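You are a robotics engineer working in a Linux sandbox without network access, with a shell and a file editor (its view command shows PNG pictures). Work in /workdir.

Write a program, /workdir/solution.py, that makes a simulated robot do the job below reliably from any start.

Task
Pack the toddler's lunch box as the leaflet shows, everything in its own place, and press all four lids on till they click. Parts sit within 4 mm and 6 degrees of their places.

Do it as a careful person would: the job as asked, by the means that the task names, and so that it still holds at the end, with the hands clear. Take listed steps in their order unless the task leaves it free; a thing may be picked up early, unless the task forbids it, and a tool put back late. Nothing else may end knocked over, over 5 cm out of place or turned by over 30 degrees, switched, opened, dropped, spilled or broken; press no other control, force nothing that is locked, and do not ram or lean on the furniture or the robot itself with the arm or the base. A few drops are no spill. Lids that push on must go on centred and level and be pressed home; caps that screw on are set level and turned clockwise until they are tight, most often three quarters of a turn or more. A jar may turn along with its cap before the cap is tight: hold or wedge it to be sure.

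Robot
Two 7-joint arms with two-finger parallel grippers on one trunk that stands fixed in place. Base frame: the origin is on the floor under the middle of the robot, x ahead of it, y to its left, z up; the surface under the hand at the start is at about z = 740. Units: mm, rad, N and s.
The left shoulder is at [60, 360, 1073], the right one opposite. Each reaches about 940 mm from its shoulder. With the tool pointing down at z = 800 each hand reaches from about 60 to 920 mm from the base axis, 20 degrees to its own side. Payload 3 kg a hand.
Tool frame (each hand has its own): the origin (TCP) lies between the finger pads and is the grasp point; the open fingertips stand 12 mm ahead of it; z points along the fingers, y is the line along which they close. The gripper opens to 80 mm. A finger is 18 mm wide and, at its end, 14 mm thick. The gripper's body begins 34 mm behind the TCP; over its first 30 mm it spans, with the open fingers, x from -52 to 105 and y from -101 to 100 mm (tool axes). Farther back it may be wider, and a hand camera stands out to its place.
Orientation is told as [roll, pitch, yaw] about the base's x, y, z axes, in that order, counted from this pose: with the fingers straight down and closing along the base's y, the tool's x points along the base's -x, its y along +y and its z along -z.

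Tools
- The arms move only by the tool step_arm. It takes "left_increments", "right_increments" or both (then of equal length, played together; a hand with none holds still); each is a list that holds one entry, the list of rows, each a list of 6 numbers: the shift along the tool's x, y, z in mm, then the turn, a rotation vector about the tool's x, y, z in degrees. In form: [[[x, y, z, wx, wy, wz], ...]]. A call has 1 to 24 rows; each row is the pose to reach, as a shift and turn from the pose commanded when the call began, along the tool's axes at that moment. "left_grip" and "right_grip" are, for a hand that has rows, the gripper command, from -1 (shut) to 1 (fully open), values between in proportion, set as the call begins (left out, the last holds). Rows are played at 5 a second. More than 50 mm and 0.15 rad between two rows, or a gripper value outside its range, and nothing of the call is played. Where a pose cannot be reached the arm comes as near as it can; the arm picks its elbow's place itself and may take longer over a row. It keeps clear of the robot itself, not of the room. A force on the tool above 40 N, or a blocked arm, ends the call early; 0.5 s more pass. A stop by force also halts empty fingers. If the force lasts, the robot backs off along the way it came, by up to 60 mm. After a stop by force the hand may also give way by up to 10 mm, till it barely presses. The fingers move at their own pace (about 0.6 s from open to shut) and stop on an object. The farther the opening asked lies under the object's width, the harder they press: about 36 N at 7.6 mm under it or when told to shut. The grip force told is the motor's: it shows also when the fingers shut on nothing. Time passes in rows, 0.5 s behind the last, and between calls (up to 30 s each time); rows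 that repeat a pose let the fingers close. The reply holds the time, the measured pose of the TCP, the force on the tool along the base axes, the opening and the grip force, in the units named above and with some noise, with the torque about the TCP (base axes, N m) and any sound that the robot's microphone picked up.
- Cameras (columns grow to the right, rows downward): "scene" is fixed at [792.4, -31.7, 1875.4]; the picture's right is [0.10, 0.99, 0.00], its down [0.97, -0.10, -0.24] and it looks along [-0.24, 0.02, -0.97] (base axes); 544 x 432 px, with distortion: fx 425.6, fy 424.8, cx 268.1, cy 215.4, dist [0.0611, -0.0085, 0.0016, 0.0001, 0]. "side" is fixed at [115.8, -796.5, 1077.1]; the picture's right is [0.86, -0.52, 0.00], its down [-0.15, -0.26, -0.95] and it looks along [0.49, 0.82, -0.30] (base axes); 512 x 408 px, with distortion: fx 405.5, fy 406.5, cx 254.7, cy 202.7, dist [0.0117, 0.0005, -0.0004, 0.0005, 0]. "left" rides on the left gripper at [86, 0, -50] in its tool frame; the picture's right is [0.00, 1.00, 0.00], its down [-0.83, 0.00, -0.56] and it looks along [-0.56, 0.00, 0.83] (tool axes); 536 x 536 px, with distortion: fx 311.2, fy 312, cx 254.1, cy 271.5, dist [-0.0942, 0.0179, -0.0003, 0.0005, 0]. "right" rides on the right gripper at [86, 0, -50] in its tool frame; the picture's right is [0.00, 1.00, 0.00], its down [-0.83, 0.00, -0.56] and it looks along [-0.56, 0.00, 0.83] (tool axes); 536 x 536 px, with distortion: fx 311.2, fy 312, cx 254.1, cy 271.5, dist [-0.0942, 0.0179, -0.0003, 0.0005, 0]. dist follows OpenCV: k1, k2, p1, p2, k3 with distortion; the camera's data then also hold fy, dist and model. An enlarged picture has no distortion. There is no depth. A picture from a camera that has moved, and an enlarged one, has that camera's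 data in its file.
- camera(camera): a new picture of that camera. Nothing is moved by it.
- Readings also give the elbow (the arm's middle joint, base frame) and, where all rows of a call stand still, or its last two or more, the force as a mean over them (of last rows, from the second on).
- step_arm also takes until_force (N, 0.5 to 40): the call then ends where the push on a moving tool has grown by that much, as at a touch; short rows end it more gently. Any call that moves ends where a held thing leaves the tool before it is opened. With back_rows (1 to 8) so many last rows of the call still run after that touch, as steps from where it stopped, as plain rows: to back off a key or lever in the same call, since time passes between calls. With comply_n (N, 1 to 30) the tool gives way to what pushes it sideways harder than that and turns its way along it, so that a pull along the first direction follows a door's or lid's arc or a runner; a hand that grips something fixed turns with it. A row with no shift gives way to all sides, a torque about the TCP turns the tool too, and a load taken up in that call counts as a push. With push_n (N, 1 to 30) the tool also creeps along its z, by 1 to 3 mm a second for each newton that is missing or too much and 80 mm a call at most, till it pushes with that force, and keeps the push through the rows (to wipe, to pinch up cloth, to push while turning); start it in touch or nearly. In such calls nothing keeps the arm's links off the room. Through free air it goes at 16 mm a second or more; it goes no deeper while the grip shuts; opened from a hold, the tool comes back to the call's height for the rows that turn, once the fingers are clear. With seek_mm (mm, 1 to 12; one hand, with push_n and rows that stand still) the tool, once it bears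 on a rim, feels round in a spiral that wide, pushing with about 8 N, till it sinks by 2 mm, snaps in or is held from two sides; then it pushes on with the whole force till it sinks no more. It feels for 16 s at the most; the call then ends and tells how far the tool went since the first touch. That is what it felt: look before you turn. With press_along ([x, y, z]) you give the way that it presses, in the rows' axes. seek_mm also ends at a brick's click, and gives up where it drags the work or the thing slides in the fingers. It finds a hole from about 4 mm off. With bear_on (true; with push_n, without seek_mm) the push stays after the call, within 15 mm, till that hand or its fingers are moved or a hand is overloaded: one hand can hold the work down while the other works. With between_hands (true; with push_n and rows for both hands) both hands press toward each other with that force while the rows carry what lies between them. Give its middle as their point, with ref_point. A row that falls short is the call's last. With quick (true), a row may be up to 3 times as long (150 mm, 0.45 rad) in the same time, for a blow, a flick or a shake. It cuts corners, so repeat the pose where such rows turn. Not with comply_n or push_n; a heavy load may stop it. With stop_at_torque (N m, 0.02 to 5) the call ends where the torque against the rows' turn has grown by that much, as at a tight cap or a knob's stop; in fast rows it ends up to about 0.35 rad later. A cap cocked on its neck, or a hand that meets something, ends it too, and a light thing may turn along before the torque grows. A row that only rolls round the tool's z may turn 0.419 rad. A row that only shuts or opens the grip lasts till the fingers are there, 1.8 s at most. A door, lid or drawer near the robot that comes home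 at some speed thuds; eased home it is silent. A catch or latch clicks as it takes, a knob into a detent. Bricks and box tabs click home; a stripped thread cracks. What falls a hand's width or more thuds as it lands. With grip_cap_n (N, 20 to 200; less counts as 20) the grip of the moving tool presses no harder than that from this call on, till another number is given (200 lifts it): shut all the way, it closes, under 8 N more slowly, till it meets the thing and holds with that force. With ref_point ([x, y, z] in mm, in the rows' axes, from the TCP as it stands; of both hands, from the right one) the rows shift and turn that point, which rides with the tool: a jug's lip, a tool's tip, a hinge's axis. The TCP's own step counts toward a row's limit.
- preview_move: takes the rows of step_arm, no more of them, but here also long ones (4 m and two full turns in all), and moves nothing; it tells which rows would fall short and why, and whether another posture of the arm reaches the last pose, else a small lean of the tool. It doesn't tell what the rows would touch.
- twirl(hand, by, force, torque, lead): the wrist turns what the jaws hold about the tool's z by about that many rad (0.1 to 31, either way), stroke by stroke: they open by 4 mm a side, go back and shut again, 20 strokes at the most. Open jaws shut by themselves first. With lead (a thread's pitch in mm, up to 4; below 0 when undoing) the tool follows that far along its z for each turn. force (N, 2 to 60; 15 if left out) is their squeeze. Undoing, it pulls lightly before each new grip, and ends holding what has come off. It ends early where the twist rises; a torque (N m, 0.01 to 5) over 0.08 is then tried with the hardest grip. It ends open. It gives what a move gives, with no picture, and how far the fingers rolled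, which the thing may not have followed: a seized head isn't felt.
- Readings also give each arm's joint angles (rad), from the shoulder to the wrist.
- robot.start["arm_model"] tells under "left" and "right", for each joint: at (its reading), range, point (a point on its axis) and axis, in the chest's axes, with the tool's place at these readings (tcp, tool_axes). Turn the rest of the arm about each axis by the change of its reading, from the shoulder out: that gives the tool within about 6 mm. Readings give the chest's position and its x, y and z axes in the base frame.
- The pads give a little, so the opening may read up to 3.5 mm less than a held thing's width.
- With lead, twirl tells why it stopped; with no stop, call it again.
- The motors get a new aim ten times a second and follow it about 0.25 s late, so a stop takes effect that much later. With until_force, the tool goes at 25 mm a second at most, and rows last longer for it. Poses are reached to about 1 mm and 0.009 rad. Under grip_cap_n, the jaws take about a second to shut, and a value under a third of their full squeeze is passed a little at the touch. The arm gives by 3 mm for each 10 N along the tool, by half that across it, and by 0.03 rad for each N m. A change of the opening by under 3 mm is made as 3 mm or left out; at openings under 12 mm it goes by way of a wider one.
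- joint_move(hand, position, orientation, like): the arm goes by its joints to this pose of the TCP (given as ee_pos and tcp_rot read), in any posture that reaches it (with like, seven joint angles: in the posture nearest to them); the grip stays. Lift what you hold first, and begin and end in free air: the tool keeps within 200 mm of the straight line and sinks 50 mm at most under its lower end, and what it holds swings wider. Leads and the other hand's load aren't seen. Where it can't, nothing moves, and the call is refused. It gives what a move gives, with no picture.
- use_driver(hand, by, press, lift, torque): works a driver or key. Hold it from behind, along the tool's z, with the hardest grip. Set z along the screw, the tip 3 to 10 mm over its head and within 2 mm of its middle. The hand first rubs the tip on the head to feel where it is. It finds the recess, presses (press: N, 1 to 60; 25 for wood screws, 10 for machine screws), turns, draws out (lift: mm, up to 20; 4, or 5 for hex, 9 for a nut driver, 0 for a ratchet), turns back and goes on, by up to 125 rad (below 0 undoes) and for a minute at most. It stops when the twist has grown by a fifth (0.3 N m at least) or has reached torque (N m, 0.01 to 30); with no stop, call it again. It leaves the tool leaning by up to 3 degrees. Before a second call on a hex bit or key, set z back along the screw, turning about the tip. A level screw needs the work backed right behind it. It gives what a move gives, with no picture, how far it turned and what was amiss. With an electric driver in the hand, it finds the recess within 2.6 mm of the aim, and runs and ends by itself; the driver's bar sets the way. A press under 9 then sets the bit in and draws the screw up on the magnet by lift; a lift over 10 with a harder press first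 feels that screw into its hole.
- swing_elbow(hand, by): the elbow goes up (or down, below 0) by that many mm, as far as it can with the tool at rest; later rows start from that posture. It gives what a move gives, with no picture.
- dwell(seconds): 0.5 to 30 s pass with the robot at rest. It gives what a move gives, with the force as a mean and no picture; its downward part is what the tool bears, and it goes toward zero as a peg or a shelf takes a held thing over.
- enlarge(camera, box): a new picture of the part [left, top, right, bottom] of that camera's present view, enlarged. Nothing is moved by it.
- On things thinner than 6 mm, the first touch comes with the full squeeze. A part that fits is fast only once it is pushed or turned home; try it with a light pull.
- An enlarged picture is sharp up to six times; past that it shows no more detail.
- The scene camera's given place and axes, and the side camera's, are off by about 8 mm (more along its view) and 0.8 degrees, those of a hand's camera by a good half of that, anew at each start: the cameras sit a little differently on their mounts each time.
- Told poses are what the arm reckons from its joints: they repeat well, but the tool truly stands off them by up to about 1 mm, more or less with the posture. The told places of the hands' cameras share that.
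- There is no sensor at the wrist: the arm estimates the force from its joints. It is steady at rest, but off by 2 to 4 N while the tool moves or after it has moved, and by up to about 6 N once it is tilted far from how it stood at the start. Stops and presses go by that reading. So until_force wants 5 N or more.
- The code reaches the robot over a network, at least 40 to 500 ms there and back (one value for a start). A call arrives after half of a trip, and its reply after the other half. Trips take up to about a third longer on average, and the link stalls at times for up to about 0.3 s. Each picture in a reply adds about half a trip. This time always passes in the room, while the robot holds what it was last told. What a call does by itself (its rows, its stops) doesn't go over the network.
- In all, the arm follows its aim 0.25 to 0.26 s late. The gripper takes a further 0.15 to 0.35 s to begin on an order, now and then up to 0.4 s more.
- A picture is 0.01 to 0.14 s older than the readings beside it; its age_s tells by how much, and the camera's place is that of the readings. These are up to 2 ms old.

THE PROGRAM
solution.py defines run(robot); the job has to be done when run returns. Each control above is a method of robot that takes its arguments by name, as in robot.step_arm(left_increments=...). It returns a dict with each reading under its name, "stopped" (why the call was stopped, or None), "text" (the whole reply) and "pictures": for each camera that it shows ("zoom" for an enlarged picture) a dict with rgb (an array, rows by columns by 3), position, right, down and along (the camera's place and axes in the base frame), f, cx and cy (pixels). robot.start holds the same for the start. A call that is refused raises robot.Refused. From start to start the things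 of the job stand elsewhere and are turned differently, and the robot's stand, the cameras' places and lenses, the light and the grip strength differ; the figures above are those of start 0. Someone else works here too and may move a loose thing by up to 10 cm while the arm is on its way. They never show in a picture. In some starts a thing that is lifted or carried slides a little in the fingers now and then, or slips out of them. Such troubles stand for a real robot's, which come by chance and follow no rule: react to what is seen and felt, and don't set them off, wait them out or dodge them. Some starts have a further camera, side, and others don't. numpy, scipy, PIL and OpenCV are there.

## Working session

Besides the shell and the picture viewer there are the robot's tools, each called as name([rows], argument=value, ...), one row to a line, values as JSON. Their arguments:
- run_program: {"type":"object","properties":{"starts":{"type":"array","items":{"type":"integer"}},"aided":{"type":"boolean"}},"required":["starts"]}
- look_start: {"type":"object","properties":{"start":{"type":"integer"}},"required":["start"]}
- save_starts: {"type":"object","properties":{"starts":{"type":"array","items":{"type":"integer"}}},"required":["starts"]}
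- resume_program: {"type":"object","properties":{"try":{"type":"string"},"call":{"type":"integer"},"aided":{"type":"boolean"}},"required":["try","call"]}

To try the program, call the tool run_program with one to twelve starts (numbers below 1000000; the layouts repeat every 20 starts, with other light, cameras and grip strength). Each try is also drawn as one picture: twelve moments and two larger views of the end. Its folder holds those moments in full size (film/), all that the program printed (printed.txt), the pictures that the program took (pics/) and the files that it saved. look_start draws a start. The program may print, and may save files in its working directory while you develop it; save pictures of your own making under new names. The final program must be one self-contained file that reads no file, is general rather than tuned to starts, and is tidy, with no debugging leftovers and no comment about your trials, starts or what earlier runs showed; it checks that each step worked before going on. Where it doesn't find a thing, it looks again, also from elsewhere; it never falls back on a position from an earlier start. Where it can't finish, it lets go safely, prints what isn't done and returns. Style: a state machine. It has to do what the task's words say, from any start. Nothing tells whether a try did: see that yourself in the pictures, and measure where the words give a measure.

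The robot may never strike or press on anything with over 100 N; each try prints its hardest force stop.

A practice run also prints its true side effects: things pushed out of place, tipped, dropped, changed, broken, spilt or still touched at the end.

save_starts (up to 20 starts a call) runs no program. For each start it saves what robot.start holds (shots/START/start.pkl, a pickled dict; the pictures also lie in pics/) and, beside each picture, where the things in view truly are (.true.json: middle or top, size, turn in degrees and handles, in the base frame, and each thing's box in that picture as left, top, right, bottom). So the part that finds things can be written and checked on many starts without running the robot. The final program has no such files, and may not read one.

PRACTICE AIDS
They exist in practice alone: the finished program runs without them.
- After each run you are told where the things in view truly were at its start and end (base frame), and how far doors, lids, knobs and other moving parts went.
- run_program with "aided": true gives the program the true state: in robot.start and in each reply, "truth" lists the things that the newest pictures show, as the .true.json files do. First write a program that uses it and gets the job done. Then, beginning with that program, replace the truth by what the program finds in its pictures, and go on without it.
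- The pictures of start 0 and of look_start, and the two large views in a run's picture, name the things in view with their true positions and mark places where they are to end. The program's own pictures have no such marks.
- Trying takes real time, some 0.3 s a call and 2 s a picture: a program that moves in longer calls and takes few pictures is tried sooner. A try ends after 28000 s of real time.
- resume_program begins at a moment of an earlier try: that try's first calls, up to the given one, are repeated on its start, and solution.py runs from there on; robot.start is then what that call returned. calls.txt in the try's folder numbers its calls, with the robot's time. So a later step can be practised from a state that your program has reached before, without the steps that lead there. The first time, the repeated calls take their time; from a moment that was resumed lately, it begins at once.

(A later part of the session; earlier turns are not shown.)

```bash
cd /workdir; head -c 29000 src/g_packer.py
```

```text
# ----------------------------------------------------------------------------- the job

@dataclass
class Step:
    kind: Kind
    place: np.ndarray       # in the box's frame


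NEAR, FAR, CELLS = -51.5, 15.5, (-54.5, 14.5, 83.5)
STEPS = [
    Step(LONG_DIVIDER, level(-18, 14.5, FLOOR, QUARTER)),
    Step(SHORT_DIVIDER, level(-18, -20, FLOOR)), Step(SHORT_DIVIDER, level(-18, 49, FLOOR)),
    *(Step(pot, level(FAR, cell, FLOOR)) for pot, cell in zip(POTS, CELLS)),
    *(Step(POT_LID, level(FAR, cell, 36.5)) for cell in CELLS),
    Step(MUFFIN, level(NEAR, CELLS[1], FLOOR)),
    Step(RICE_CAKE, level(NEAR, CELLS[0], FLOOR)), Step(SANDWICH, level(NEAR, CELLS[2], FLOOR)),
    Step(RICE_CAKE, level(NEAR, CELLS[0], FLOOR + 16)), Step(SANDWICH, level(NEAR, CELLS[2], FLOOR + 22)),
    Step(FORK, level(66.5, -58.75, FLOOR, -QUARTER)), Step(SPOON, level(66.5, 58.75, FLOOR, -QUARTER)),
    Step(ICE_PACK, level(-18, -103, FLOOR)),
    Step(COVER, level(0, 0, 47, QUARTER)),
]


class Packer:
    """The state machine. Each state is a method that returns the next state, or raises a Fault."""

    MOST_FAULTS, MOST_STATES, MOST_DRAGS = 10, 150, 4      # in one step

    def __init__(self, robot):
        self.robot, self.bench = robot, Bench(robot)
        self.todo, self.flaws = list(STEPS), []
        self.plan = None
        self.taken = self.in_hand = None    # the held part's frame in the tool frame, at first and at present
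        self.last_seen = None               # the middle of a part that has to be looked for
        self.ill_seated = False             # whether that part has to be lifted and set anew
        self.box_drawn = False
        self.faults = self.states = self.drags = 0

    def run(self):
        state = self.find_box
        while state:
            self.states += 1
            if self.faults > self.MOST_FAULTS or self.states > self.MOST_STATES:
                state = self.finish
            try:
                state = state()
            except Exception as fault:      # a Fault, a refused call, or a fit that broke down
                print(f"{self.kind.name}: {fault}")
                self.faults += 1
                state = self.recover

    @property
    def kind(self):
        return self.todo[0].kind

    @property
    def candidates(self):
        """The loose parts that would do for the present step."""
        return [thing for thing in self.bench.loose if thing.kind is self.kind]

    @property
    def arm(self):
        return self.plan.arm

    @property
    def load(self):
        return apply(self.in_hand, skin(self.kind))

    @property
    def place(self):
        """Where the present step's part belongs."""
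        return self.bench.box.frame @ self.todo[0].place

    @property
    def pot(self):
        """The pot that is nearest to the present step's place."""
        return min((thing for thing in self.bench.packed if thing.kind in POTS), key=lambda pot: gap(pot.frame, self.place))

    @property
    def goal(self):
        """Where the part is set down: in its place, but a pot's lid where the pot really stands."""
        if self.kind is POT_LID:
            return level(*self.pot.frame[:2, 3], self.place[2, 3])
        return self.place

    @property
    def stack(self):
        """The part that has been set, after the piece of food that it lies on, if there is one."""
        return [thing for thing in self.bench.packed
                if thing is self.plan.thing or thing.kind is self.kind and gap(thing.frame, self.place) < 30]

    @property
    def target(self):
        """Where that part is best dragged. Stacked pieces move as one, so each gets half of their stagger."""
        frame = self.plan.thing.frame
        stagger = inverse(nearest_equal(self.kind, self.stack[0].frame, frame)) @ frame
        return nearest_equal(self.kind, self.place, frame) @ level(*stagger[:2, 3] / 2, 0, yaw_of(stagger) / 2)

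    # ---- getting to know the table

    def find_box(self):
        bench, views = self.bench, []
        for x, y, arm in product((520, 380, 680), (120, 380), bench.arms):
            views += bench.tour(arm, [tool((x, y * arm.side, 1080), 0)])
            found = search(BOX, views)
            if found and found[0].trust > 0.3:
                bench.box = found[0]
                return self.survey
        raise Fault("the box is not to be seen")

    def survey(self):
        """Calibrates each hand's camera on the box, and finds all the things."""
        bench, views = self.bench, []
        for arm in bench.arms:
            over_box = [tool((*bench.box.middle[:2], z), yaw * arm.side * DEG) @ pose((25, 0, 0))
                        for yaw, z in ((60, 1000), (-20, 960), (-105, 1000))]
            own = bench.tour(arm, bench.stations(arm) + over_box)
            bench.calibrate(arm, own, own[-3:])
            views += own
        bench.loose = discover(bench.missing(), views, bench.things)
        bench.ground = cv2.convexHull(np.vstack([thing.footprint for thing in bench.things]))
        if any(bench.missing().values()):
            bench.sweep(40)
        return self.find

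    def find(self):
        if not self.todo:
            return self.finish
        bench, self.plan = self.bench, None
        if not self.candidates and self.last_seen is not None and self.faults % 2:
            arm = min(bench.arms, key=lambda arm: np.linalg.norm(arm.shoulder - self.last_seen))
            bench.loose += filter(None, [bench.seek_dropped(arm, self.kind, self.last_seen, self.goal)])
        if not self.candidates:
            bench.sweep((0, -50, 50)[self.faults % 3])
        return self.choose

    def choose(self):
        bench = self.bench
        plans = [Planner(bench.arms, bench.things, thing, self.goal).best() if not thing.overturned
                 else passing(bench.arms, bench.things, thing, self.goal) if self.kind in DIVIDERS
                 else righting(bench.arms, bench.things, thing) for thing in self.candidates]
        self.plan = min(filter(None, plans), key=lambda plan: plan.cost, default=None)
        return self.approach if self.plan and self.plan.pick.cost < 25 else self.make_room

    def make_room(self):
        """Draws the box aside, once in the job at most, if it is what makes a part hard to take."""
        bench = self.bench
        for thing in () if self.box_drawn else self.candidates:
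            way = giving_way(bench.arms, bench.things, thing)
            if way:
                self.plan, self.box_drawn = None, bench.drag(way, 0)
                if self.box_drawn:
                    bench.move_box(way.goal)
                bench.keep_track(bench.look_down(way.arm, bench.box))
                return self.choose
        return self.approach if self.plan else self.draw_clear

    def draw_clear(self):
        """Drags a part from where it is too far or too hemmed in to be taken, a little more firmly each time."""
        bench = self.bench
        self.drags += 1
        for thing in self.candidates:
            way = self.drags <= self.MOST_DRAGS and clearing(bench.arms, bench.things, thing, bench.ground)
            if way and bench.relocate(thing, [bench.look_down(way.arm, thing)]):
                way = clearing(bench.arms, bench.things, thing, bench.ground)
                if way and bench.drag(way, self.drags):
                    thing.frame = way.goal
                    bench.relocate(thing, [bench.look_down(way.arm, thing)])
                    return self.choose
            bench.loose.remove(thing)
            self.last_seen = thing.middle
        self.drags = 0
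        raise Fault("there is none that a hand can take")

    # ---- taking a part

    def approach(self):
        bench, plan, arm = self.bench, self.plan, self.arm
        height = max(80, 0.7 * self.kind.size[0])
        try:
            bench.travel(arm, arm.within_reach(shifted(plan.pick.tool, UP * height)), plan.pick.opening)
        except Fault:
            arm.handicap += 30
            raise
        views = [bench.look(arm)]
        if not bench.relocate(plan.thing, views):
            if plan.thing.overturned:
                return self.take_again("it no longer lies as it did")
            views += bench.tour(arm, [shifted(plan.pick.tool, UP * 200)])
            if not bench.relocate(plan.thing, views):
                return self.take_again("it is no longer where it was")
        bench.review(plan.thing, views[0])
        return self.close_in if plan.adapt_pick(Terrain(bench.things)) else self.choose

    def close_in(self):
        """A last look, with the fingertips just above the part."""
        bench, plan, arm, thing = self.bench, self.plan, self.arm, self.plan.thing
        terrain = Terrain(bench.things)
        height = max(clear_height(plan.pick.tool, opening, None, terrain) for opening in (0, plan.pick.opening))
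        hover = raised_to(plan.pick.tool, height)
        if arm.move(arm.within_reach(raised_to(hover, max(arm.pose[2, 3], height))), hover, step=25,
                    opening=plan.pick.opening):
            arm.handicap += 30
            raise Fault("the hand does not get to it")
        prior = close_to(thing.frame, thing.kind.middle, (0.7, 0.7, 0.3, 0.003, 0.003, 0.02))
        found = fit(thing.kind, thing.frame, [bench.look(arm)], prior, (4, 2.5, 1.5), bench.screens(thing))
        if found.score < 0.3:
            raise Fault("it is not under the hand")
        thing.frame = found.frame
        return self.grasp if plan.adapt_pick(Terrain(bench.things)) else self.choose

    def grasp(self):
        plan, arm, hold = self.plan, self.arm, self.plan.hold
        arm.move(raised_to(plan.pick.tool, arm.pose[2, 3]), opening=plan.pick.opening)
        arm.move(plan.pick.tool, step=5, until_force=7)
        if np.linalg.norm(arm.pose[:3, 3] - plan.pick.tool[:3, 3]) > 3:
            raise Fault("the fingers met something on their way down")
        if hold.thin:
            arm.move(shifted(plan.pick.tool, -UP * 4.5), step=1, until_force=5)
        offset = apply(inverse(arm.pose), plan.pick.tool[:3, 3] - UP * plan.pick.fall) * (1, 0, 1)
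        if hold.soft:
            arm.grip(hold.width + 1)
        arm.grip(hold.squeeze, settle=hold.soft)
        if not (hold.soft or arm.holds()) or arm.opening > 1.1 * hold.width + 1.5:
            raise Fault("the jaws did not get hold of it")
        self.taken = self.in_hand = pose(offset) @ inverse(plan.grasp)
        self.drags = 0
        self.bench.loose.remove(plan.thing)
        return self.carry

    # ---- bringing it to its place

    def holding(self):
        """Whether the part is in the jaws: as they feel, or, for soft food that hardly presses back, as it looks."""
        bench, arm, soft = self.bench, self.arm, self.plan.hold.soft
        return arm.holds(soft) or soft and bench.load_in_hand(
            arm, self.kind, arm.pose @ self.taken, bench.look(arm)).score > (0.7 if self.kind is RICE_CAKE else 0.55)

    def carry(self):
        bench, arm = self.bench, self.arm
        bench.rise(arm, self.load)
        if not self.holding():
            raise Fault("it did not come up with the hand")
        if self.kind is POT_LID and self.faults and self.plan.spot is None:     # its pot may have been shifted
            bench.go(arm, shifted(self.plan.place.tool, UP * 120), load=self.load)
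            bench.measure(self.pot, [bench.look(arm)])
        bench.go(arm, shifted(self.plan.place.tool, UP * 12), load=self.load)
        if not self.holding():
            raise Fault("it slipped out of the fingers")
        return self.aim

    def aim(self):
        """Measures the part in the hand and the box beneath it."""
        bench, plan, arm = self.bench, self.plan, self.arm
        view = bench.look(arm)
        held = bench.load_in_hand(arm, self.kind, arm.pose @ self.taken, view)
        if held.score < 0.25 and plan.spot is None:
            raise Fault("it is not to be seen in the hand")
        self.in_hand = inverse(arm.pose) @ held.frame if held.score > 0.25 else self.taken
        if plan.onward:
            return self.hand_over
        if (self.kind in (RICE_CAKE, SANDWICH) and plan.spot is None and self.faults < 2
                and angle_between(self.in_hand, self.taken) > 8 * DEG):     # askew, it would shift the piece beneath
            self.faults += 1
            plan.set_aside(inverse(self.in_hand), bench.things, bench.arms)
            return self.carry
        if plan.spot is not None:
            goals = [(shifted(plan.place.tool, -UP * plan.place.fall) @ inverse(plan.grasp), 0.0)]
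        else:
            if self.kind is not COVER and not bench.follow_box(view, [held]):
                bench.go(arm, arm.within_reach(raised_to(arm.pose, 1000)), load=self.load)
                bench.seek_box(bench.look(arm))
            goals = equals(self.kind, self.goal)
        place = best_place(arm, self.kind, goals, inverse(self.in_hand), Terrain(bench.things), plan.place.tool)
        if place.cost == np.inf and plan.spot is None:
            raise Fault("its place is out of reach")
        if place.cost == np.inf:
            return self.lower
        plan.grasp, plan.place = inverse(self.in_hand), place
        if gap(place.tool, arm.pose) > 12 or angle_between(place.tool, arm.pose) > 12 * DEG or arm.pose[2, 3] > 990:
            return self.carry
        return self.lower

    def hand_over(self):
        """The other hand takes the part by its faces, and the first one draws back."""
        bench, giver, onward = self.bench, self.arm, self.plan.onward
        taker, grip = onward.arm, giver.pose @ self.in_hand @ onward.grasp
        bench.go(taker, grip @ ASIDE, 56)
        if not taker.move(grip @ BACK, grip, step=8, until_force=8):
            taker.grip(0)
        taken = taker.holds()
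        leaving = giver if taken else taker
        if taken:
            self.plan, self.taken, self.in_hand = onward, inverse(onward.grasp), inverse(onward.grasp)
        leaving.grip(56)
        leaving.move(leaving.pose @ BACK, leaving.pose @ ASIDE, step=12)
        bench.park(leaving)
        if not taken:
            raise Fault("the other hand did not get hold of it")
        return self.carry

    def lower(self):
        arm, place, hold = self.arm, self.plan.place, self.plan.hold
        arm.clicked = False
        for _ in range(2):
            arm.move(raised_to(place.tool, arm.pose[2, 3]))
        beyond = -1.0 * (place.fall < 1) if hold.soft else 3.0 * (place.fall < 0.5)
        if self.holding() and not arm.move(shifted(place.tool, UP * 5), step=5, until_force=8):
            arm.move(shifted(place.tool, -UP * beyond), step=2, until_force=8)
        if not self.holding():
            raise Fault("it slipped out of the fingers")
        if self.kind in DIVIDERS and self.plan.spot is not None:
            return self.regrip
        slack = 22 if self.kind in DIVIDERS else 3.5
        if arm.pose[2, 3] > place.tool[2, 3] + slack and (self.plan.spot is None or self.faults < 4):
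            raise Fault("it does not go down into its place")
        return self.press_cover if self.kind is COVER and self.plan.spot is None else self.release

    def regrip(self):
        """Takes a new hold of a divider that stands on the table between the fingers, since it may have slid in them."""
        plan, arm = self.plan, self.arm
        stand = raised_to(Thing(self.kind, arm.pose @ self.in_hand).straightened, plan.spot[2, 3])
        plan.grasp, plan.spot, self.in_hand = inverse(self.taken), None, self.taken
        plan.place = best_place(arm, self.kind, equals(self.kind, self.goal), plan.grasp, Terrain(self.bench.things))
        arm.grip(plan.hold.release)
        arm.move(stand @ plan.grasp, step=5, until_force=7)
        arm.grip(plan.hold.squeeze)
        return self.carry

    def release(self):
        bench, plan, arm, thing = self.bench, self.plan, self.arm, self.plan.thing
        left = Thing(self.kind, shifted(arm.pose, -UP * plan.place.fall) @ self.in_hand)
        righted = self.kind in CUTLERY and thing.overturned and not left.overturned
        arm.grip(plan.place.opening + 14 * left.overturned)
        self.in_hand, thing.perched = None, plan.spot is None
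        thing.frame = self.goal if plan.spot is None else left.straightened
        (bench.packed if plan.spot is None else bench.loose).append(thing)
        arm.move(shifted(arm.pose, UP * 45), step=12)
        if righted and self.faults < 4:
            bench.side_up(arm, thing)
            self.faults += thing.overturned
        if self.kind is COVER and plan.spot is not None:
            bench.keep_track(bench.look_down(arm, bench.box))
        return self.placed() if plan.spot is None else self.find

    def placed(self):
        """The state that follows once the part has come to its place."""
        return self.press_lid if self.kind is POT_LID else self.press_divider if self.kind in DIVIDERS else self.check

    # ---- pressing home and checking

    def touch_top(self, aside=0.0):
        """Sets the shut fingertips on the middle of the part; returns how much too high its top stands."""
        arm = self.arm
        top = tool(apply(self.goal, (0, aside, self.kind.size[2] + FINGERTIP)), yaw_of(arm.pose @ DOWN))
        self.bench.go(arm, shifted(top, UP * 12), 0)
        arm.move(shifted(top, UP * 12), step=8, until_force=8)
        arm.move(shifted(top, -UP * 6), step=2, until_force=6)
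        return arm.pose[2, 3] - top[2, 3]

    def press_divider(self):
        excess = self.touch_top(aside=6)
        self.bench.rise(self.arm)
        return self.check if excess < 2.5 else self.take_again("it stands too high")

    def press_lid(self):
        arm = self.arm
        if self.touch_top() < 6:
            arm.call([STILL] * 10, push_n=28)
            if not arm.clicked:
                arm.call([STILL] * 14, push_n=30)
        self.bench.rise(arm)
        return self.check if arm.clicked else self.take_again("it did not click")

    def press_cover(self):
        arm = self.arm
        for _ in range(2):
            arm.call([STILL] * 14, push_n=30)
            if arm.clicked:
                arm.move(shifted(arm.pose, UP * 9), step=3)
                return self.release
        raise Fault("it did not click")

    def take_again(self, reason):
        """The state that follows when the part does not sit as it should."""
        print(f"{self.kind.name}: {reason}")
        self.faults += 1
        (self.bench.packed if self.plan.thing in self.bench.packed else self.bench.loose).remove(self.plan.thing)
        self.last_seen, self.ill_seated = self.plan.thing.middle, self.kind in (POT_LID, *DIVIDERS)
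        return self.seek_dropped

    def check(self):
        """Measures from above whether the part sits in its place."""
        bench, arm, thing = self.bench, self.arm, self.plan.thing
        view = bench.look_down(arm, thing)
        if self.kind is not COVER:
            bench.keep_track(view)
        before = thing.frame
        if bench.measure(thing, [view]) < 0.75 and bench.measure(
                thing, [view, bench.look_down(arm, thing, QUARTER)]) < CREDIBLE:
            return self.take_again("it is not to be seen in its place")
        for lower in self.stack[:-1] if self.drags else ():
            lower.frame = thing.frame @ inverse(before) @ lower.frame
        shift = max(gap(self.place, part.frame) for part in self.stack)
        angle = max(angle_between(nearest_equal(self.kind, self.place, part.frame), part.frame) for part in self.stack)
        if self.kind in DIVIDERS:
            aside = abs(apply(inverse(self.place), thing.frame[:3, 3])[1])
            if aside > 3.5 or shift > 10 or angle > 4 * DEG:
                return self.take_again("it is not in its slots")
        elif self.kind is not COVER:
            if self.drags < self.MOST_DRAGS and (shift > 2.2 + 0.2 * self.drags and gap(self.target, thing.frame) > 1
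                                                 or angle > 4.2 * DEG and angle_between(self.target, thing.frame) > 2 * DEG):
                return self.nudge
            if shift > 4 or angle > 6 * DEG:
                self.flaws.append(f"{self.kind.name} ({shift:.0f} mm, {angle / DEG:.0f} degrees off)")
        return self.next_step

    def nudge(self):
        """Drags the part to its place, a little more firmly each time."""
        bench, thing = self.bench, self.plan.thing
        terrain = Terrain([other for other in bench.things if other is not thing])
        self.drags += 1
        for arm in sorted(bench.arms, key=lambda arm: arm is not self.arm):
            way = best_drag(arm, thing, self.target, terrain)
            if way:
                if bench.drag(way, self.drags - 1):
                    break
                return self.take_again("it has not gone down into its place")
        return self.check

    def next_step(self):
        self.todo.pop(0)
        self.faults = self.states = self.drags = 0
        self.last_seen = None
        for arm in self.bench.arms:
            arm.handicap = 0.0
        return self.find

    # ---- when something went wrong, and at the end

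    def recover(self):
        bench = self.bench
        if not bench.loose and not bench.packed and not self.plan:
            return self.survey if bench.box and self.faults % 2 else self.find_box
        if not self.plan:
            return self.find
        arm = self.arm
        if self.in_hand is None:
            arm.grip(max(self.plan.pick.opening, arm.opening))
            bench.rise(arm)
            return self.placed() if self.plan.thing in bench.packed else self.find
        if not self.holding():
            self.last_seen, self.ill_seated = apply(arm.pose @ self.in_hand, self.kind.middle), False
            self.in_hand = None
            bench.rise(arm)
            return self.seek_dropped
        if self.faults % 3 == 0 or self.kind in (COVER, *DIVIDERS) and gap(arm.pose, self.place) < 70:
            self.plan.set_aside(inverse(self.in_hand), bench.things, bench.arms)
        return self.carry

    def seek_dropped(self):
        """Looks for a part that has left the fingers, first where it did so, then where it was taken."""
        bench, plan, arm = self.bench, self.plan, self.arm
        found = Thing(self.kind, self.goal, perched=True)
        if not (self.kind in CUTLERY and gap(pose(self.last_seen), self.goal) < 25
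                and bench.measure(found, [bench.look_down(arm, found)]) > CREDIBLE):
            found = bench.seek_dropped(arm, self.kind, self.last_seen, self.goal)
        if not found and gap(pose(self.last_seen), plan.thing.frame) > 80:
            found = bench.seek_dropped(arm, self.kind, plan.thing.middle, self.goal)
        if not found:
            return self.find
        if self.kind in CUTLERY and not covers(bench.box.footprint, found.middle):
            bench.side_up(arm, found)
        place = nearest_equal(self.kind, self.goal, found.frame)
        if (self.ill_seated or self.kind is COVER or np.linalg.norm(place[:3, 3] - found.frame[:3, 3]) > 12
                or angle_between(place, found.frame) > 25 * DEG):
            bench.loose.append(found)
            return self.find
        plan.thing, found.frame = found, level(*found.frame[:2, 3], place[2, 3], yaw_of(found.frame))
        bench.packed.append(found)
        return self.placed()

    def finish(self):
        """Puts down what is still held, clears the hands, and says how the job stands."""
        bench = self.bench
        if self.in_hand is not None:
            with suppress(Fault, self.robot.Refused):
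                self.plan.set_aside(inverse(self.in_hand), bench.things, bench.arms)
                self.carry()
            with suppress(self.robot.Refused):
                arm = self.arm
                arm.move(raised_to(arm.pose, TABLE + FINGERTIP), step=5, until_force=6)
                arm.grip(self.plan.hold.release)
                bench.rise(arm)
        for arm in bench.arms:
            with suppress(Fault, self.robot.Refused):
                bench.park(arm)
        left = self.flaws + [step.kind.name for step in self.todo]
        print("Not done: " + ", ".join(left) if left else "The lunch box is packed and shut.")


def run(robot):
    Packer(robot).run()
```

run_program(starts=[314,315,316,317,318,319,320,321,322,323,324,325], aided=true)

```text
start 314: the program ran to its end; ended at 840 s after 423 calls; force stops 0; side effects: none; picture: runs/065_start314/film.png
truly, at the start (base frame, mm): lunch box middle [695.0, 0.0, 768.0], turned -90.0 degrees; long divider middle [880.0, 234.0, 764.0], turned -95.0 degrees; short divider middle [808.0, 240.0, 764.0], turned -95.0 degrees; short divider middle [844.0, 237.0, 764.0], turned -95.0 degrees; purple snack pot middle [582.0, -520.0, 759.0], turned -142.0 degrees; green snack pot middle [680.0, -402.0, 759.0], turned 15.0 degrees; orange snack pot middle [880.0, -108.0, 759.0], turned -176.0 degrees; sandwich square middle [830.0, 442.0, 751.0], turned 31.0 degrees; rice cake middle [633.0, 194.0, 758.0], turned 57.0 degrees; sandwich square middle [585.0, 381.0, 761.0], turned -93.0 degrees; rice cake middle [535.0, 201.0, 753.0], turned 176.0 degrees; mini muffin middle [510.0, 295.0, 760.0], turned 73.0 degrees; ice pack middle [859.0, 40.0, 763.0], turned 27.0 degrees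; chunky spoon middle [551.0, 87.0, 748.0], turned 90.0 degrees; chunky fork middle [567.0, -63.0, 748.0], turned -110.0 degrees; snack pot lid middle [590.0, -178.0, 745.0], turned -71.0 degrees
truly, at the end (base frame, mm): lunch box middle [702.0, 1.0, 768.0], turned -90.0 degrees; long divider middle [684.0, 15.0, 762.0], turned -90.0 degrees; short divider middle [684.0, -19.0, 762.0], turned 0.0 degrees; short divider middle [684.0, 50.0, 762.0], turned 0.0 degrees; purple snack pot middle [716.0, 85.0, 763.0], turned -97.0 degrees; green snack pot middle [718.0, 16.0, 763.0], turned 46.0 degrees; orange snack pot middle [716.0, -53.0, 763.0], turned -130.0 degrees; sandwich square middle [650.0, 84.0, 755.0], turned 1.0 degrees; rice cake middle [651.0, -54.0, 752.0], turned -48.0 degrees; sandwich square middle [651.0, 84.0, 777.0], turned 180.0 degrees; rice cake middle [649.0, -54.0, 768.0], turned 161.0 degrees; mini muffin middle [650.0, 15.0, 764.0], turned 119.0 degrees; ice pack middle [684.0, -103.0, 767.0], turned 0.0 degrees; chunky spoon middle [769.0, 60.0, 752.0], turned -90.0 degrees; chunky fork middle [768.0, -58.0, 752.0], turned -90.0 degrees; snack pot lid middle [718.0, 16.0, 782.0], turned -56.0 degrees

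start 315: the program ran to its end; ended at 765 s after 417 calls; force stops 0; side effects: none; picture: runs/065_start315/film.png
truly, at the start (base frame, mm): lunch box middle [604.0, -123.0, 768.0], turned -88.0 degrees; long divider middle [801.0, 188.0, 764.0], turned -87.0 degrees; short divider middle [729.0, 185.0, 764.0], turned -87.0 degrees; short divider middle [765.0, 187.0, 764.0], turned -87.0 degrees; purple snack pot middle [531.0, -322.0, 759.0], turned 168.0 degrees; green snack pot middle [546.0, -445.0, 759.0], turned -158.0 degrees; orange snack pot middle [761.0, -137.0, 759.0], turned 88.0 degrees; sandwich square middle [476.0, 130.0, 761.0], turned -161.0 degrees; rice cake middle [578.0, 51.0, 748.0], turned 176.0 degrees; sandwich square middle [583.0, 372.0, 757.0], turned 179.0 degrees; rice cake middle [534.0, 245.0, 758.0], turned 132.0 degrees; mini muffin middle [425.0, 211.0, 760.0], turned 167.0 degrees; ice pack middle [753.0, 11.0, 763.0], turned 78.0 degrees; chunky spoon middle [444.0, -16.0, 748.0], turned 125.0 degrees; chunky fork middle [440.0, -173.0, 748.0], turned 65.0 degrees; snack pot lid middle [447.0, -303.0, 745.0], turned -91.0 degrees
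truly, at the end (base frame, mm): lunch box middle [607.0, -122.0, 768.0], turned -88.0 degrees; long divider middle [589.0, -109.0, 762.0], turned -88.0 degrees; short divider middle [590.0, -143.0, 762.0], turned -178.0 degrees; short divider middle [588.0, -74.0, 762.0], turned 2.0 degrees; purple snack pot middle [620.0, -38.0, 763.0], turned -160.0 degrees; green snack pot middle [622.0, -107.0, 763.0], turned -127.0 degrees; orange snack pot middle [626.0, -176.0, 763.0], turned 90.0 degrees; sandwich square middle [553.0, -41.0, 755.0], turned -178.0 degrees; rice cake middle [558.0, -177.0, 752.0], turned -107.0 degrees; sandwich square middle [554.0, -40.0, 777.0], turned -178.0 degrees; rice cake middle [558.0, -178.0, 768.0], turned 44.0 degrees; mini muffin middle [556.0, -110.0, 764.0], turned 64.0 degrees; ice pack middle [593.0, -225.0, 767.0], turned 2.0 degrees; chunky spoon middle [672.0, -62.0, 752.0], turned -88.0 degrees; chunky fork middle [676.0, -179.0, 752.0], turned -89.0 degrees; snack pot lid middle [622.0, -107.0, 782.0], turned -76.0 degrees

start 316: the program ran to its end; ended at 856 s after 454 calls; force stops 0; side effects: none; picture: runs/065_start316/film.png
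truly, at the start (base frame, mm): lunch box middle [645.0, 6.0, 768.0], turned -88.0 degrees; long divider middle [786.0, 261.0, 764.0], turned -96.0 degrees; short divider middle [715.0, 269.0, 764.0], turned -96.0 degrees; short divider middle [750.0, 265.0, 764.0], turned -96.0 degrees; purple snack pot middle [596.0, -305.0, 759.0], turned -102.0 degrees; green snack pot middle [580.0, -506.0, 759.0], turned 153.0 degrees; orange snack pot middle [589.0, -166.0, 759.0], turned 63.0 degrees; sandwich square middle [637.0, 284.0, 761.0], turned 116.0 degrees; rice cake middle [540.0, 310.0, 758.0], turned -12.0 degrees; sandwich square middle [581.0, 397.0, 761.0], turned -88.0 degrees; rice cake middle [437.0, 282.0, 748.0], turned -52.0 degrees; mini muffin middle [529.0, 202.0, 770.0], turned 17.0 degrees; ice pack middle [785.0, -6.0, 763.0], turned -92.0 degrees; chunky spoon middle [487.0, 116.0, 748.0], turned -167.0 degrees; chunky fork middle [488.0, 21.0, 748.0], turned 122.0 degrees; snack pot lid middle [483.0, -106.0, 745.0], turned -97.0 degrees
truly, at the end (base frame, mm): lunch box middle [649.0, 8.0, 768.0], turned -88.0 degrees; long divider middle [631.0, 21.0, 762.0], turned -88.0 degrees; short divider middle [632.0, -13.0, 762.0], turned 2.0 degrees; short divider middle [629.0, 56.0, 762.0], turned 2.0 degrees; purple snack pot middle [663.0, 92.0, 763.0], turned -70.0 degrees; green snack pot middle [664.0, 23.0, 763.0], turned -160.0 degrees; orange snack pot middle [669.0, -44.0, 763.0], turned 80.0 degrees; sandwich square middle [595.0, 88.0, 755.0], turned 92.0 degrees; rice cake middle [600.0, -49.0, 752.0], turned 20.0 degrees; sandwich square middle [596.0, 88.0, 777.0], turned -178.0 degrees; rice cake middle [599.0, -49.0, 768.0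], turned -140.0 degrees; mini muffin middle [598.0, 20.0, 764.0], turned 49.0 degrees; ice pack middle [635.0, -97.0, 767.0], turned -178.0 degrees; chunky spoon middle [714.0, 68.0, 752.0], turned -88.0 degrees; chunky fork middle [719.0, -49.0, 752.0], turned -89.0 degrees; snack pot lid middle [663.0, 92.0, 782.0], turned -68.0 degrees

start 317: the program ran to its end; ended at 964 s after 458 calls; force stops 0; side effects: none; picture: runs/065_start317/film.png
truly, at the start (base frame, mm): lunch box middle [595.0, -50.0, 768.0], turned -90.0 degrees; long divider middle [754.0, 266.0, 764.0], turned -82.0 degrees; short divider middle [683.0, 256.0, 764.0], turned -82.0 degrees; short divider middle [718.0, 261.0, 764.0], turned -82.0 degrees; purple snack pot middle [535.0, -345.0, 759.0], turned -110.0 degrees; green snack pot middle [526.0, -443.0, 759.0], turned 45.0 degrees; orange snack pot middle [549.0, -248.0, 759.0], turned -76.0 degrees; sandwich square middle [743.0, 425.0, 751.0], turned 68.0 degrees; rice cake middle [475.0, 239.0, 758.0], turned -70.0 degrees; sandwich square middle [476.0, 406.0, 758.0], turned -15.0 degrees; rice cake middle [459.0, 141.0, 754.0], turned 1.0 degrees; mini muffin middle [583.0, 156.0, 770.0], turned 105.0 degrees; ice pack middle [761.0, 80.0, 763.0], turned -149.0 degrees; chunky spoon middle [436.0, 29.0, 748.0], turned -100.0 degrees; chunky fork middle [437.0, -72.0, 748.0], turned 172.0 degrees; snack pot lid middle [450.0, -184.0, 745.0], turned -68.0 degrees
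truly, at the end (base frame, mm): lunch box middle [598.0, -49.0, 768.0], turned -90.0 degrees; long divider middle [581.0, -35.0, 762.0], turned -90.0 degrees; short divider middle [581.0, -69.0, 762.0], turned 0.0 degrees; short divider middle [581.0, 0.0, 762.0], turned 0.0 degrees; purple snack pot middle [615.0, 36.0, 763.0], turned -78.0 degrees; green snack pot middle [615.0, -33.0, 763.0], turned 89.0 degrees; orange snack pot middle [615.0, -102.0, 763.0], turned -61.0 degrees; sandwich square middle [547.0, 34.0, 755.0], turned 0.0 degrees; rice cake middle [548.0, -104.0, 752.0], turned -24.0 degrees; sandwich square middle [546.0, 34.0, 777.0], turned 0.0 degrees; rice cake middle [547.0, -104.0, 768.0], turned -6.0 degrees; mini muffin middle [547.0, -35.0, 764.0], turned 150.0 degrees; ice pack middle [580.0, -152.0, 767.0], turned 0.0 degrees; chunky spoon middle [664.0, 11.0, 752.0], turned -90.0 degrees; chunky fork middle [666.0, -106.0, 752.0], turned -90.0 degrees; snack pot lid middle [615.0, -102.0, 781.0], turned -53.0 degrees

start 318: the program ran to its end; ended at 1062 s after 515 calls; force stops 0; side effects: none; picture: runs/065_start318/film.png
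truly, at the start (base frame, mm): lunch box middle [685.0, -11.0, 768.0], turned -87.0 degrees; long divider middle [850.0, 298.0, 764.0], turned -91.0 degrees; short divider middle [778.0, 300.0, 764.0], turned -91.0 degrees; short divider middle [814.0, 299.0, 764.0], turned -91.0 degrees; purple snack pot middle [724.0, -193.0, 759.0], turned 63.0 degrees; green snack pot middle [613.0, -459.0, 759.0], turned 19.0 degrees; orange snack pot middle [839.0, -191.0, 759.0], turned 159.0 degrees; sandwich square middle [568.0, 495.0, 751.0], turned 117.0 degrees; rice cake middle [675.0, 229.0, 758.0], turned 162.0 degrees; sandwich square middle [799.0, 501.0, 751.0], turned 124.0 degrees; rice cake middle [708.0, 349.0, 758.0], turned 134.0 degrees; mini muffin middle [938.0, 281.0, 760.0], turned 136.0 degrees; ice pack middle [847.0, 122.0, 763.0], turned -110.0 degrees; chunky spoon middle [556.0, 79.0, 748.0], turned -80.0 degrees; chunky fork middle [532.0, -67.0, 748.0], turned -65.0 degrees; snack pot lid middle [696.0, -282.0, 745.0], turned -84.0 degrees
truly, at the end (base frame, mm): lunch box middle [688.0, -9.0, 768.0], turned -87.0 degrees; long divider middle [670.0, 4.0, 762.0], turned -87.0 degrees; short divider middle [669.0, 39.0, 762.0], turned 3.0 degrees; short divider middle [671.0, -30.0, 762.0], turned 3.0 degrees; purple snack pot middle [700.0, 75.0, 763.0], turned 81.0 degrees; green snack pot middle [703.0, 7.0, 763.0], turned 66.0 degrees; orange snack pot middle [706.0, -62.0, 763.0], turned 162.0 degrees; sandwich square middle [633.0, 72.0, 777.0], turned 93.0 degrees; rice cake middle [638.0, -67.0, 768.0], turned -165.0 degrees; sandwich square middle [634.0, 71.0, 755.0], turned 93.0 degrees; rice cake middle [639.0, -66.0, 752.0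], turned 151.0 degrees; mini muffin middle [636.0, 4.0, 764.0], turned -41.0 degrees; ice pack middle [676.0, -114.0, 767.0], turned 3.0 degrees; chunky spoon middle [752.0, 53.0, 752.0], turned -87.0 degrees; chunky fork middle [758.0, -65.0, 752.0], turned -87.0 degrees; snack pot lid middle [700.0, 75.0, 782.0], turned -54.0 degrees

start 319: the program ran to its end; ended at 873 s after 429 calls; force stops 0; side effects: none; picture: runs/065_start319/film.png
truly, at the start (base frame, mm): lunch box middle [595.0, -150.0, 768.0], turned -90.0 degrees; long divider middle [746.0, 140.0, 764.0], turned -90.0 degrees; short divider middle [674.0, 140.0, 764.0], turned -90.0 degrees; short divider middle [710.0, 140.0, 764.0], turned -90.0 degrees; purple snack pot middle [579.0, -541.0, 759.0], turned 129.0 degrees; green snack pot middle [466.0, -569.0, 759.0], turned -62.0 degrees; orange snack pot middle [526.0, -330.0, 759.0], turned -22.0 degrees; sandwich square middle [521.0, 23.0, 761.0], turned -177.0 degrees; rice cake middle [510.0, 319.0, 748.0], turned 31.0 degrees; sandwich square middle [630.0, 294.0, 756.0], turned 28.0 degrees; rice cake middle [395.0, 101.0, 748.0], turned 62.0 degrees; mini muffin middle [854.0, 239.0, 760.0], turned -93.0 degrees; ice pack middle [735.0, -111.0, 763.0], turned -105.0 degrees; chunky spoon middle [441.0, -66.0, 748.0], turned 63.0 degrees; chunky fork middle [434.0, -210.0, 748.0], turned 2.0 degrees; snack pot lid middle [432.0, -322.0, 745.0], turned 28.0 degrees
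truly, at the end (base frame, mm): lunch box middle [600.0, -148.0, 768.0], turned -90.0 degrees; long divider middle [582.0, -134.0, 762.0], turned -90.0 degrees; short divider middle [583.0, -168.0, 762.0], turned -180.0 degrees; short divider middle [583.0, -99.0, 762.0], turned 0.0 degrees; purple snack pot middle [617.0, -65.0, 763.0], turned 176.0 degrees; green snack pot middle [616.0, -135.0, 763.0], turned -17.0 degrees; orange snack pot middle [614.0, -202.0, 763.0], turned -7.0 degrees; sandwich square middle [549.0, -65.0, 755.0], turned -180.0 degrees; rice cake middle [549.0, -203.0, 768.0], turned 66.0 degrees; sandwich square middle [550.0, -65.0, 777.0], turned 0.0 degrees; rice cake middle [549.0, -203.0, 752.0], turned -30.0 degrees; mini muffin middle [549.0, -134.0, 764.0], turned 147.0 degrees; ice pack middle [583.0, -251.0, 767.0], turned 180.0 degrees; chunky spoon middle [667.0, -90.0, 752.0], turned -90.0 degrees; chunky fork middle [667.0, -206.0, 752.0], turned -90.0 degrees; snack pot lid middle [617.0, -65.0, 781.0], turned 57.0 degrees

start 320: the program ran to its end; ended at 834 s after 458 calls; force stops 0; side effects: none; picture: runs/065_start320/film.png
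truly, at the start (base frame, mm): lunch box middle [645.0, 50.0, 768.0], turned -90.0 degrees; long divider middle [792.0, 333.0, 764.0], turned -90.0 degrees; short divider middle [720.0, 332.0, 764.0], turned -90.0 degrees; short divider middle [756.0, 332.0, 764.0], turned -90.0 degrees; purple snack pot middle [623.0, -435.0, 759.0], turned -27.0 degrees; green snack pot middle [502.0, -125.0, 759.0], turned -134.0 degrees; orange snack pot middle [596.0, -131.0, 759.0], turned 84.0 degrees; sandwich square middle [634.0, 326.0, 761.0], turned 79.0 degrees; rice cake middle [474.0, 323.0, 748.0], turned 4.0 degrees; sandwich square middle [820.0, 151.0, 751.0], turned -89.0 degrees; rice cake middle [937.0, 374.0, 748.0], turned -171.0 degrees; mini muffin middle [636.0, 508.0, 765.0], turned 100.0 degrees; ice pack middle [828.0, 42.0, 763.0], turned 57.0 degrees; chunky spoon middle [485.0, 190.0, 748.0], turned -11.0 degrees; chunky fork middle [498.0, 59.0, 748.0], turned 54.0 degrees; snack pot lid middle [518.0, -432.0, 745.0], turned -78.0 degrees
truly, at the end (base frame, mm): lunch box middle [648.0, 52.0, 768.0], turned -90.0 degrees; long divider middle [630.0, 66.0, 762.0], turned -90.0 degrees; short divider middle [631.0, 32.0, 762.0], turned 0.0 degrees; short divider middle [631.0, 101.0, 762.0], turned 0.0 degrees; purple snack pot middle [663.0, 135.0, 763.0], turned 33.0 degrees; green snack pot middle [663.0, 67.0, 763.0], turned -134.0 degrees; orange snack pot middle [665.0, -3.0, 763.0], turned 85.0 degrees; sandwich square middle [597.0, 135.0, 755.0], turned 0.0 degrees; rice cake middle [598.0, -2.0, 752.0], turned 3.0 degrees; sandwich square middle [597.0, 135.0, 777.0], turned -180.0 degrees; rice cake middle [596.0, -5.0, 768.0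], turned -156.0 degrees; mini muffin middle [597.0, 66.0, 764.0], turned -1.0 degrees; ice pack middle [631.0, -51.0, 767.0], turned 0.0 degrees; chunky spoon middle [714.0, 110.0, 752.0], turned -90.0 degrees; chunky fork middle [715.0, -7.0, 752.0], turned -90.0 degrees; snack pot lid middle [663.0, 67.0, 782.0], turned -33.0 degrees

start 321: the program ran to its end; ended at 837 s after 433 calls; force stops 0; side effects: none; picture: runs/065_start321/film.png
truly, at the start (base frame, mm): lunch box middle [695.0, -50.0, 768.0], turned -90.0 degrees; long divider middle [867.0, 199.0, 764.0], turned -106.0 degrees; short divider middle [798.0, 219.0, 764.0], turned -106.0 degrees; short divider middle [832.0, 209.0, 764.0], turned -106.0 degrees; purple snack pot middle [539.0, -540.0, 759.0], turned -179.0 degrees; green snack pot middle [834.0, -196.0, 759.0], turned 104.0 degrees; orange snack pot middle [663.0, -268.0, 759.0], turned 121.0 degrees; sandwich square middle [712.0, 427.0, 751.0], turned 60.0 degrees; rice cake middle [565.0, 125.0, 758.0], turned 150.0 degrees; sandwich square middle [589.0, 378.0, 758.0], turned -144.0 degrees; rice cake middle [578.0, 242.0, 758.0], turned -120.0 degrees; mini muffin middle [655.0, 239.0, 770.0], turned -88.0 degrees; ice pack middle [855.0, 24.0, 763.0], turned 176.0 degrees; chunky spoon middle [538.0, 13.0, 748.0], turned 91.0 degrees; chunky fork middle [542.0, -130.0, 748.0], turned 132.0 degrees; snack pot lid middle [546.0, -259.0, 745.0], turned -91.0 degrees
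truly, at the end (base frame, mm): lunch box middle [699.0, -47.0, 768.0], turned -90.0 degrees; long divider middle [681.0, -32.0, 762.0], turned -90.0 degrees; short divider middle [681.0, -67.0, 762.0], turned 0.0 degrees; short divider middle [681.0, 2.0, 762.0], turned 0.0 degrees; purple snack pot middle [715.0, 38.0, 763.0], turned -133.0 degrees; green snack pot middle [715.0, -32.0, 763.0], turned 149.0 degrees; orange snack pot middle [715.0, -100.0, 763.0], turned 122.0 degrees; sandwich square middle [647.0, 37.0, 755.0], turned 0.0 degrees; rice cake middle [647.0, -102.0, 768.0], turned 90.0 degrees; sandwich square middle [647.0, 36.0, 777.0], turned -180.0 degrees; rice cake middle [647.0, -102.0, 752.0], turned -75.0 degrees; mini muffin middle [648.0, -33.0, 764.0], turned -59.0 degrees; ice pack middle [681.0, -150.0, 767.0], turned -180.0 degrees; chunky spoon middle [765.0, 13.0, 752.0], turned -89.0 degrees; chunky fork middle [766.0, -106.0, 752.0], turned -90.0 degrees; snack pot lid middle [715.0, -32.0, 782.0], turned -76.0 degrees

start 322: the program ran to its end; ended at 982 s after 441 calls; force stops 0; side effects: none; picture: runs/065_start322/film.png
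truly, at the start (base frame, mm): lunch box middle [709.0, -116.0, 768.0], turned -83.0 degrees; long divider middle [796.0, 190.0, 764.0], turned -90.0 degrees; short divider middle [724.0, 190.0, 764.0], turned -90.0 degrees; short divider middle [760.0, 190.0, 764.0], turned -90.0 degrees; purple snack pot middle [581.0, -411.0, 759.0], turned 105.0 degrees; green snack pot middle [559.0, -571.0, 759.0], turned -133.0 degrees; orange snack pot middle [592.0, -299.0, 759.0], turned -82.0 degrees; sandwich square middle [632.0, 90.0, 759.0], turned 160.0 degrees; rice cake middle [437.0, 232.0, 748.0], turned -138.0 degrees; sandwich square middle [657.0, 365.0, 757.0], turned -98.0 degrees; rice cake middle [873.0, 170.0, 748.0], turned -147.0 degrees; mini muffin middle [530.0, 170.0, 770.0], turned -127.0 degrees; ice pack middle [782.0, 63.0, 763.0], turned 179.0 degrees; chunky spoon middle [527.0, -114.0, 748.0], turned 139.0 degrees; chunky fork middle [507.0, -206.0, 748.0], turned 16.0 degrees; snack pot lid middle [496.0, -288.0, 745.0], turned 75.0 degrees
truly, at the end (base frame, mm): lunch box middle [715.0, -115.0, 768.0], turned -84.0 degrees; long divider middle [696.0, -104.0, 762.0], turned -84.0 degrees; short divider middle [700.0, -137.0, 762.0], turned 6.0 degrees; short divider middle [692.0, -69.0, 762.0], turned 7.0 degrees; purple snack pot middle [721.0, -30.0, 763.0], turned 126.0 degrees; green snack pot middle [728.0, -99.0, 763.0], turned -81.0 degrees; orange snack pot middle [737.0, -168.0, 763.0], turned -60.0 degrees; sandwich square middle [654.0, -38.0, 777.0], turned -174.0 degrees; rice cake middle [669.0, -176.0, 752.0], turned 94.0 degrees; sandwich square middle [654.0, -38.0, 755.0], turned -83.0 degrees; rice cake middle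 [670.0, -175.0, 768.0], turned -96.0 degrees; mini muffin middle [662.0, -107.0, 764.0], turned 135.0 degrees; ice pack middle [709.0, -219.0, 767.0], turned -173.0 degrees; chunky spoon middle [775.0, -48.0, 752.0], turned -84.0 degrees; chunky fork middle [788.0, -166.0, 752.0], turned -84.0 degrees; snack pot lid middle [721.0, -29.0, 782.0], turned 91.0 degrees

start 323: the program ran to its end; ended at 1060 s after 478 calls; force stops 0; side effects: none; picture: runs/065_start323/film.png
truly, at the start (base frame, mm): lunch box middle [645.0, -50.0, 768.0], turned -90.0 degrees; long divider middle [845.0, 220.0, 764.0], turned -89.0 degrees; short divider middle [773.0, 218.0, 764.0], turned -89.0 degrees; short divider middle [809.0, 219.0, 764.0], turned -89.0 degrees; purple snack pot middle [508.0, -259.0, 759.0], turned -78.0 degrees; green snack pot middle [559.0, -379.0, 759.0], turned -61.0 degrees; orange snack pot middle [597.0, -272.0, 759.0], turned -96.0 degrees; sandwich square middle [605.0, 449.0, 751.0], turned 128.0 degrees; rice cake middle [491.0, 172.0, 754.0], turned 69.0 degrees; sandwich square middle [488.0, 98.0, 756.0], turned -172.0 degrees; rice cake middle [593.0, 257.0, 758.0], turned 103.0 degrees; mini muffin middle [472.0, 272.0, 762.0], turned 46.0 degrees; ice pack middle [825.0, 57.0, 763.0], turned -2.0 degrees; chunky spoon middle [482.0, -19.0, 748.0], turned -40.0 degrees; chunky fork middle [513.0, -135.0, 748.0], turned -85.0 degrees; snack pot lid middle [818.0, -102.0, 745.0], turned -143.0 degrees
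truly, at the end (base frame, mm): lunch box middle [648.0, -50.0, 768.0], turned -89.0 degrees; long divider middle [630.0, -36.0, 762.0], turned -89.0 degrees; short divider middle [631.0, -71.0, 762.0], turned 0.0 degrees; short divider middle [630.0, -2.0, 762.0], turned 1.0 degrees; purple snack pot middle [663.0, 35.0, 763.0], turned -63.0 degrees; green snack pot middle [665.0, -33.0, 763.0], turned -30.0 degrees; orange snack pot middle [664.0, -102.0, 763.0], turned -95.0 degrees; sandwich square middle [596.0, 31.0, 755.0], turned 91.0 degrees; rice cake middle [596.0, -106.0, 768.0], turned 49.0 degrees; sandwich square middle [596.0, 32.0, 777.0], turned -90.0 degrees; rice cake middle [597.0, -105.0, 752.0], turned 148.0 degrees; mini muffin middle [596.0, -37.0, 764.0], turned -2.0 degrees; ice pack middle [631.0, -153.0, 767.0], turned 0.0 degrees; chunky spoon middle [714.0, 9.0, 752.0], turned -89.0 degrees; chunky fork middle [713.0, -108.0, 752.0], turned -91.0 degrees; snack pot lid middle [663.0, 35.0, 781.0], turned 127.0 degrees

start 324: the program ran to its end; ended at 813 s after 437 calls; force stops 0; side effects: none; picture: runs/065_start324/film.png
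truly, at the start (base frame, mm): lunch box middle [644.0, 8.0, 768.0], turned -94.0 degrees; long divider middle [791.0, 270.0, 764.0], turned -93.0 degrees; short divider middle [719.0, 274.0, 764.0], turned -93.0 degrees; short divider middle [755.0, 272.0, 764.0], turned -93.0 degrees; purple snack pot middle [604.0, -299.0, 759.0], turned 125.0 degrees; green snack pot middle [614.0, -403.0, 759.0], turned -75.0 degrees; orange snack pot middle [573.0, -189.0, 759.0], turned 66.0 degrees; sandwich square middle [497.0, 367.0, 760.0], turned -69.0 degrees; rice cake middle [596.0, 237.0, 758.0], turned -46.0 degrees; sandwich square middle [481.0, 250.0, 756.0], turned -66.0 degrees; rice cake middle [688.0, 456.0, 748.0], turned -180.0 degrees; mini muffin middle [895.0, 303.0, 760.0], turned 145.0 degrees; ice pack middle [830.0, 33.0, 763.0], turned -66.0 degrees; chunky spoon middle [466.0, 90.0, 748.0], turned -95.0 degrees; chunky fork middle [504.0, -35.0, 748.0], turned -82.0 degrees; snack pot lid middle [480.0, -172.0, 745.0], turned 180.0 degrees
truly, at the end (base frame, mm): lunch box middle [650.0, 12.0, 768.0], turned -94.0 degrees; long divider middle [633.0, 28.0, 762.0], turned -94.0 degrees; short divider middle [631.0, -7.0, 762.0], turned -4.0 degrees; short divider middle [636.0, 62.0, 762.0], turned -4.0 degrees; purple snack pot middle [672.0, 94.0, 763.0], turned 165.0 degrees; green snack pot middle [667.0, 26.0, 763.0], turned -49.0 degrees; orange snack pot middle [661.0, -43.0, 763.0], turned 77.0 degrees; sandwich square middle [605.0, 99.0, 777.0], turned 176.0 degrees; rice cake middle [594.0, -39.0, 752.0], turned -6.0 degrees; sandwich square middle [605.0, 98.0, 755.0], turned 176.0 degrees; rice cake middle [595.0, -38.0,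 768.0], turned -139.0 degrees; mini muffin middle [600.0, 30.0, 764.0], turned 141.0 degrees; ice pack middle [624.0, -90.0, 767.0], turned -5.0 degrees; chunky spoon middle [721.0, 66.0, 752.0], turned -95.0 degrees; chunky fork middle [710.0, -52.0, 752.0], turned -95.0 degrees; snack pot lid middle [667.0, 26.0, 782.0], turned 179.0 degrees

start 325: the program ran to its end; ended at 797 s after 434 calls; force stops 0; side effects: none; picture: runs/065_start325/film.png
truly, at the start (base frame, mm): lunch box middle [645.0, 0.0, 768.0], turned -90.0 degrees; long divider middle [802.0, 223.0, 764.0], turned -87.0 degrees; short divider middle [730.0, 220.0, 764.0], turned -87.0 degrees; short divider middle [766.0, 221.0, 764.0], turned -87.0 degrees; purple snack pot middle [639.0, -207.0, 759.0], turned -45.0 degrees; green snack pot middle [570.0, -376.0, 759.0], turned -4.0 degrees; orange snack pot middle [560.0, -285.0, 759.0], turned -171.0 degrees; sandwich square middle [866.0, 372.0, 751.0], turned -168.0 degrees; rice cake middle [629.0, 423.0, 753.0], turned -22.0 degrees; sandwich square middle [469.0, 189.0, 751.0], turned -28.0 degrees; rice cake middle [476.0, 313.0, 748.0], turned -77.0 degrees; mini muffin middle [598.0, 520.0, 760.0], turned -150.0 degrees; ice pack middle [816.0, -33.0, 763.0], turned -142.0 degrees; chunky spoon middle [484.0, 64.0, 748.0], turned -111.0 degrees; chunky fork middle [491.0, -49.0, 748.0], turned -142.0 degrees; snack pot lid middle [553.0, -179.0, 745.0], turned 166.0 degrees
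truly, at the end (base frame, mm): lunch box middle [652.0, 3.0, 768.0], turned -90.0 degrees; long divider middle [634.0, 17.0, 762.0], turned -90.0 degrees; short divider middle [634.0, -18.0, 762.0], turned 0.0 degrees; short divider middle [634.0, 52.0, 762.0], turned 0.0 degrees; purple snack pot middle [667.0, 86.0, 763.0], turned -20.0 degrees; green snack pot middle [668.0, 18.0, 763.0], turned 25.0 degrees; orange snack pot middle [667.0, -51.0, 763.0], turned -157.0 degrees; sandwich square middle [600.0, 86.0, 777.0], turned -180.0 degrees; rice cake middle [600.0, -51.0, 768.0], turned 56.0 degrees; sandwich square middle [601.0, 86.0, 755.0], turned -90.0 degrees; rice cake middle [600.0, -52.0, 752.0], turned -63.0 degrees; mini muffin middle [601.0, 18.0, 764.0], turned -151.0 degrees; ice pack middle [634.0, -101.0, 767.0], turned 179.0 degrees; chunky spoon middle [718.0, 62.0, 752.0], turned -90.0 degrees; chunky fork middle [719.0, -56.0, 752.0], turned -90.0 degrees; snack pot lid middle [668.0, 18.0, 782.0], turned -180.0 degrees
```

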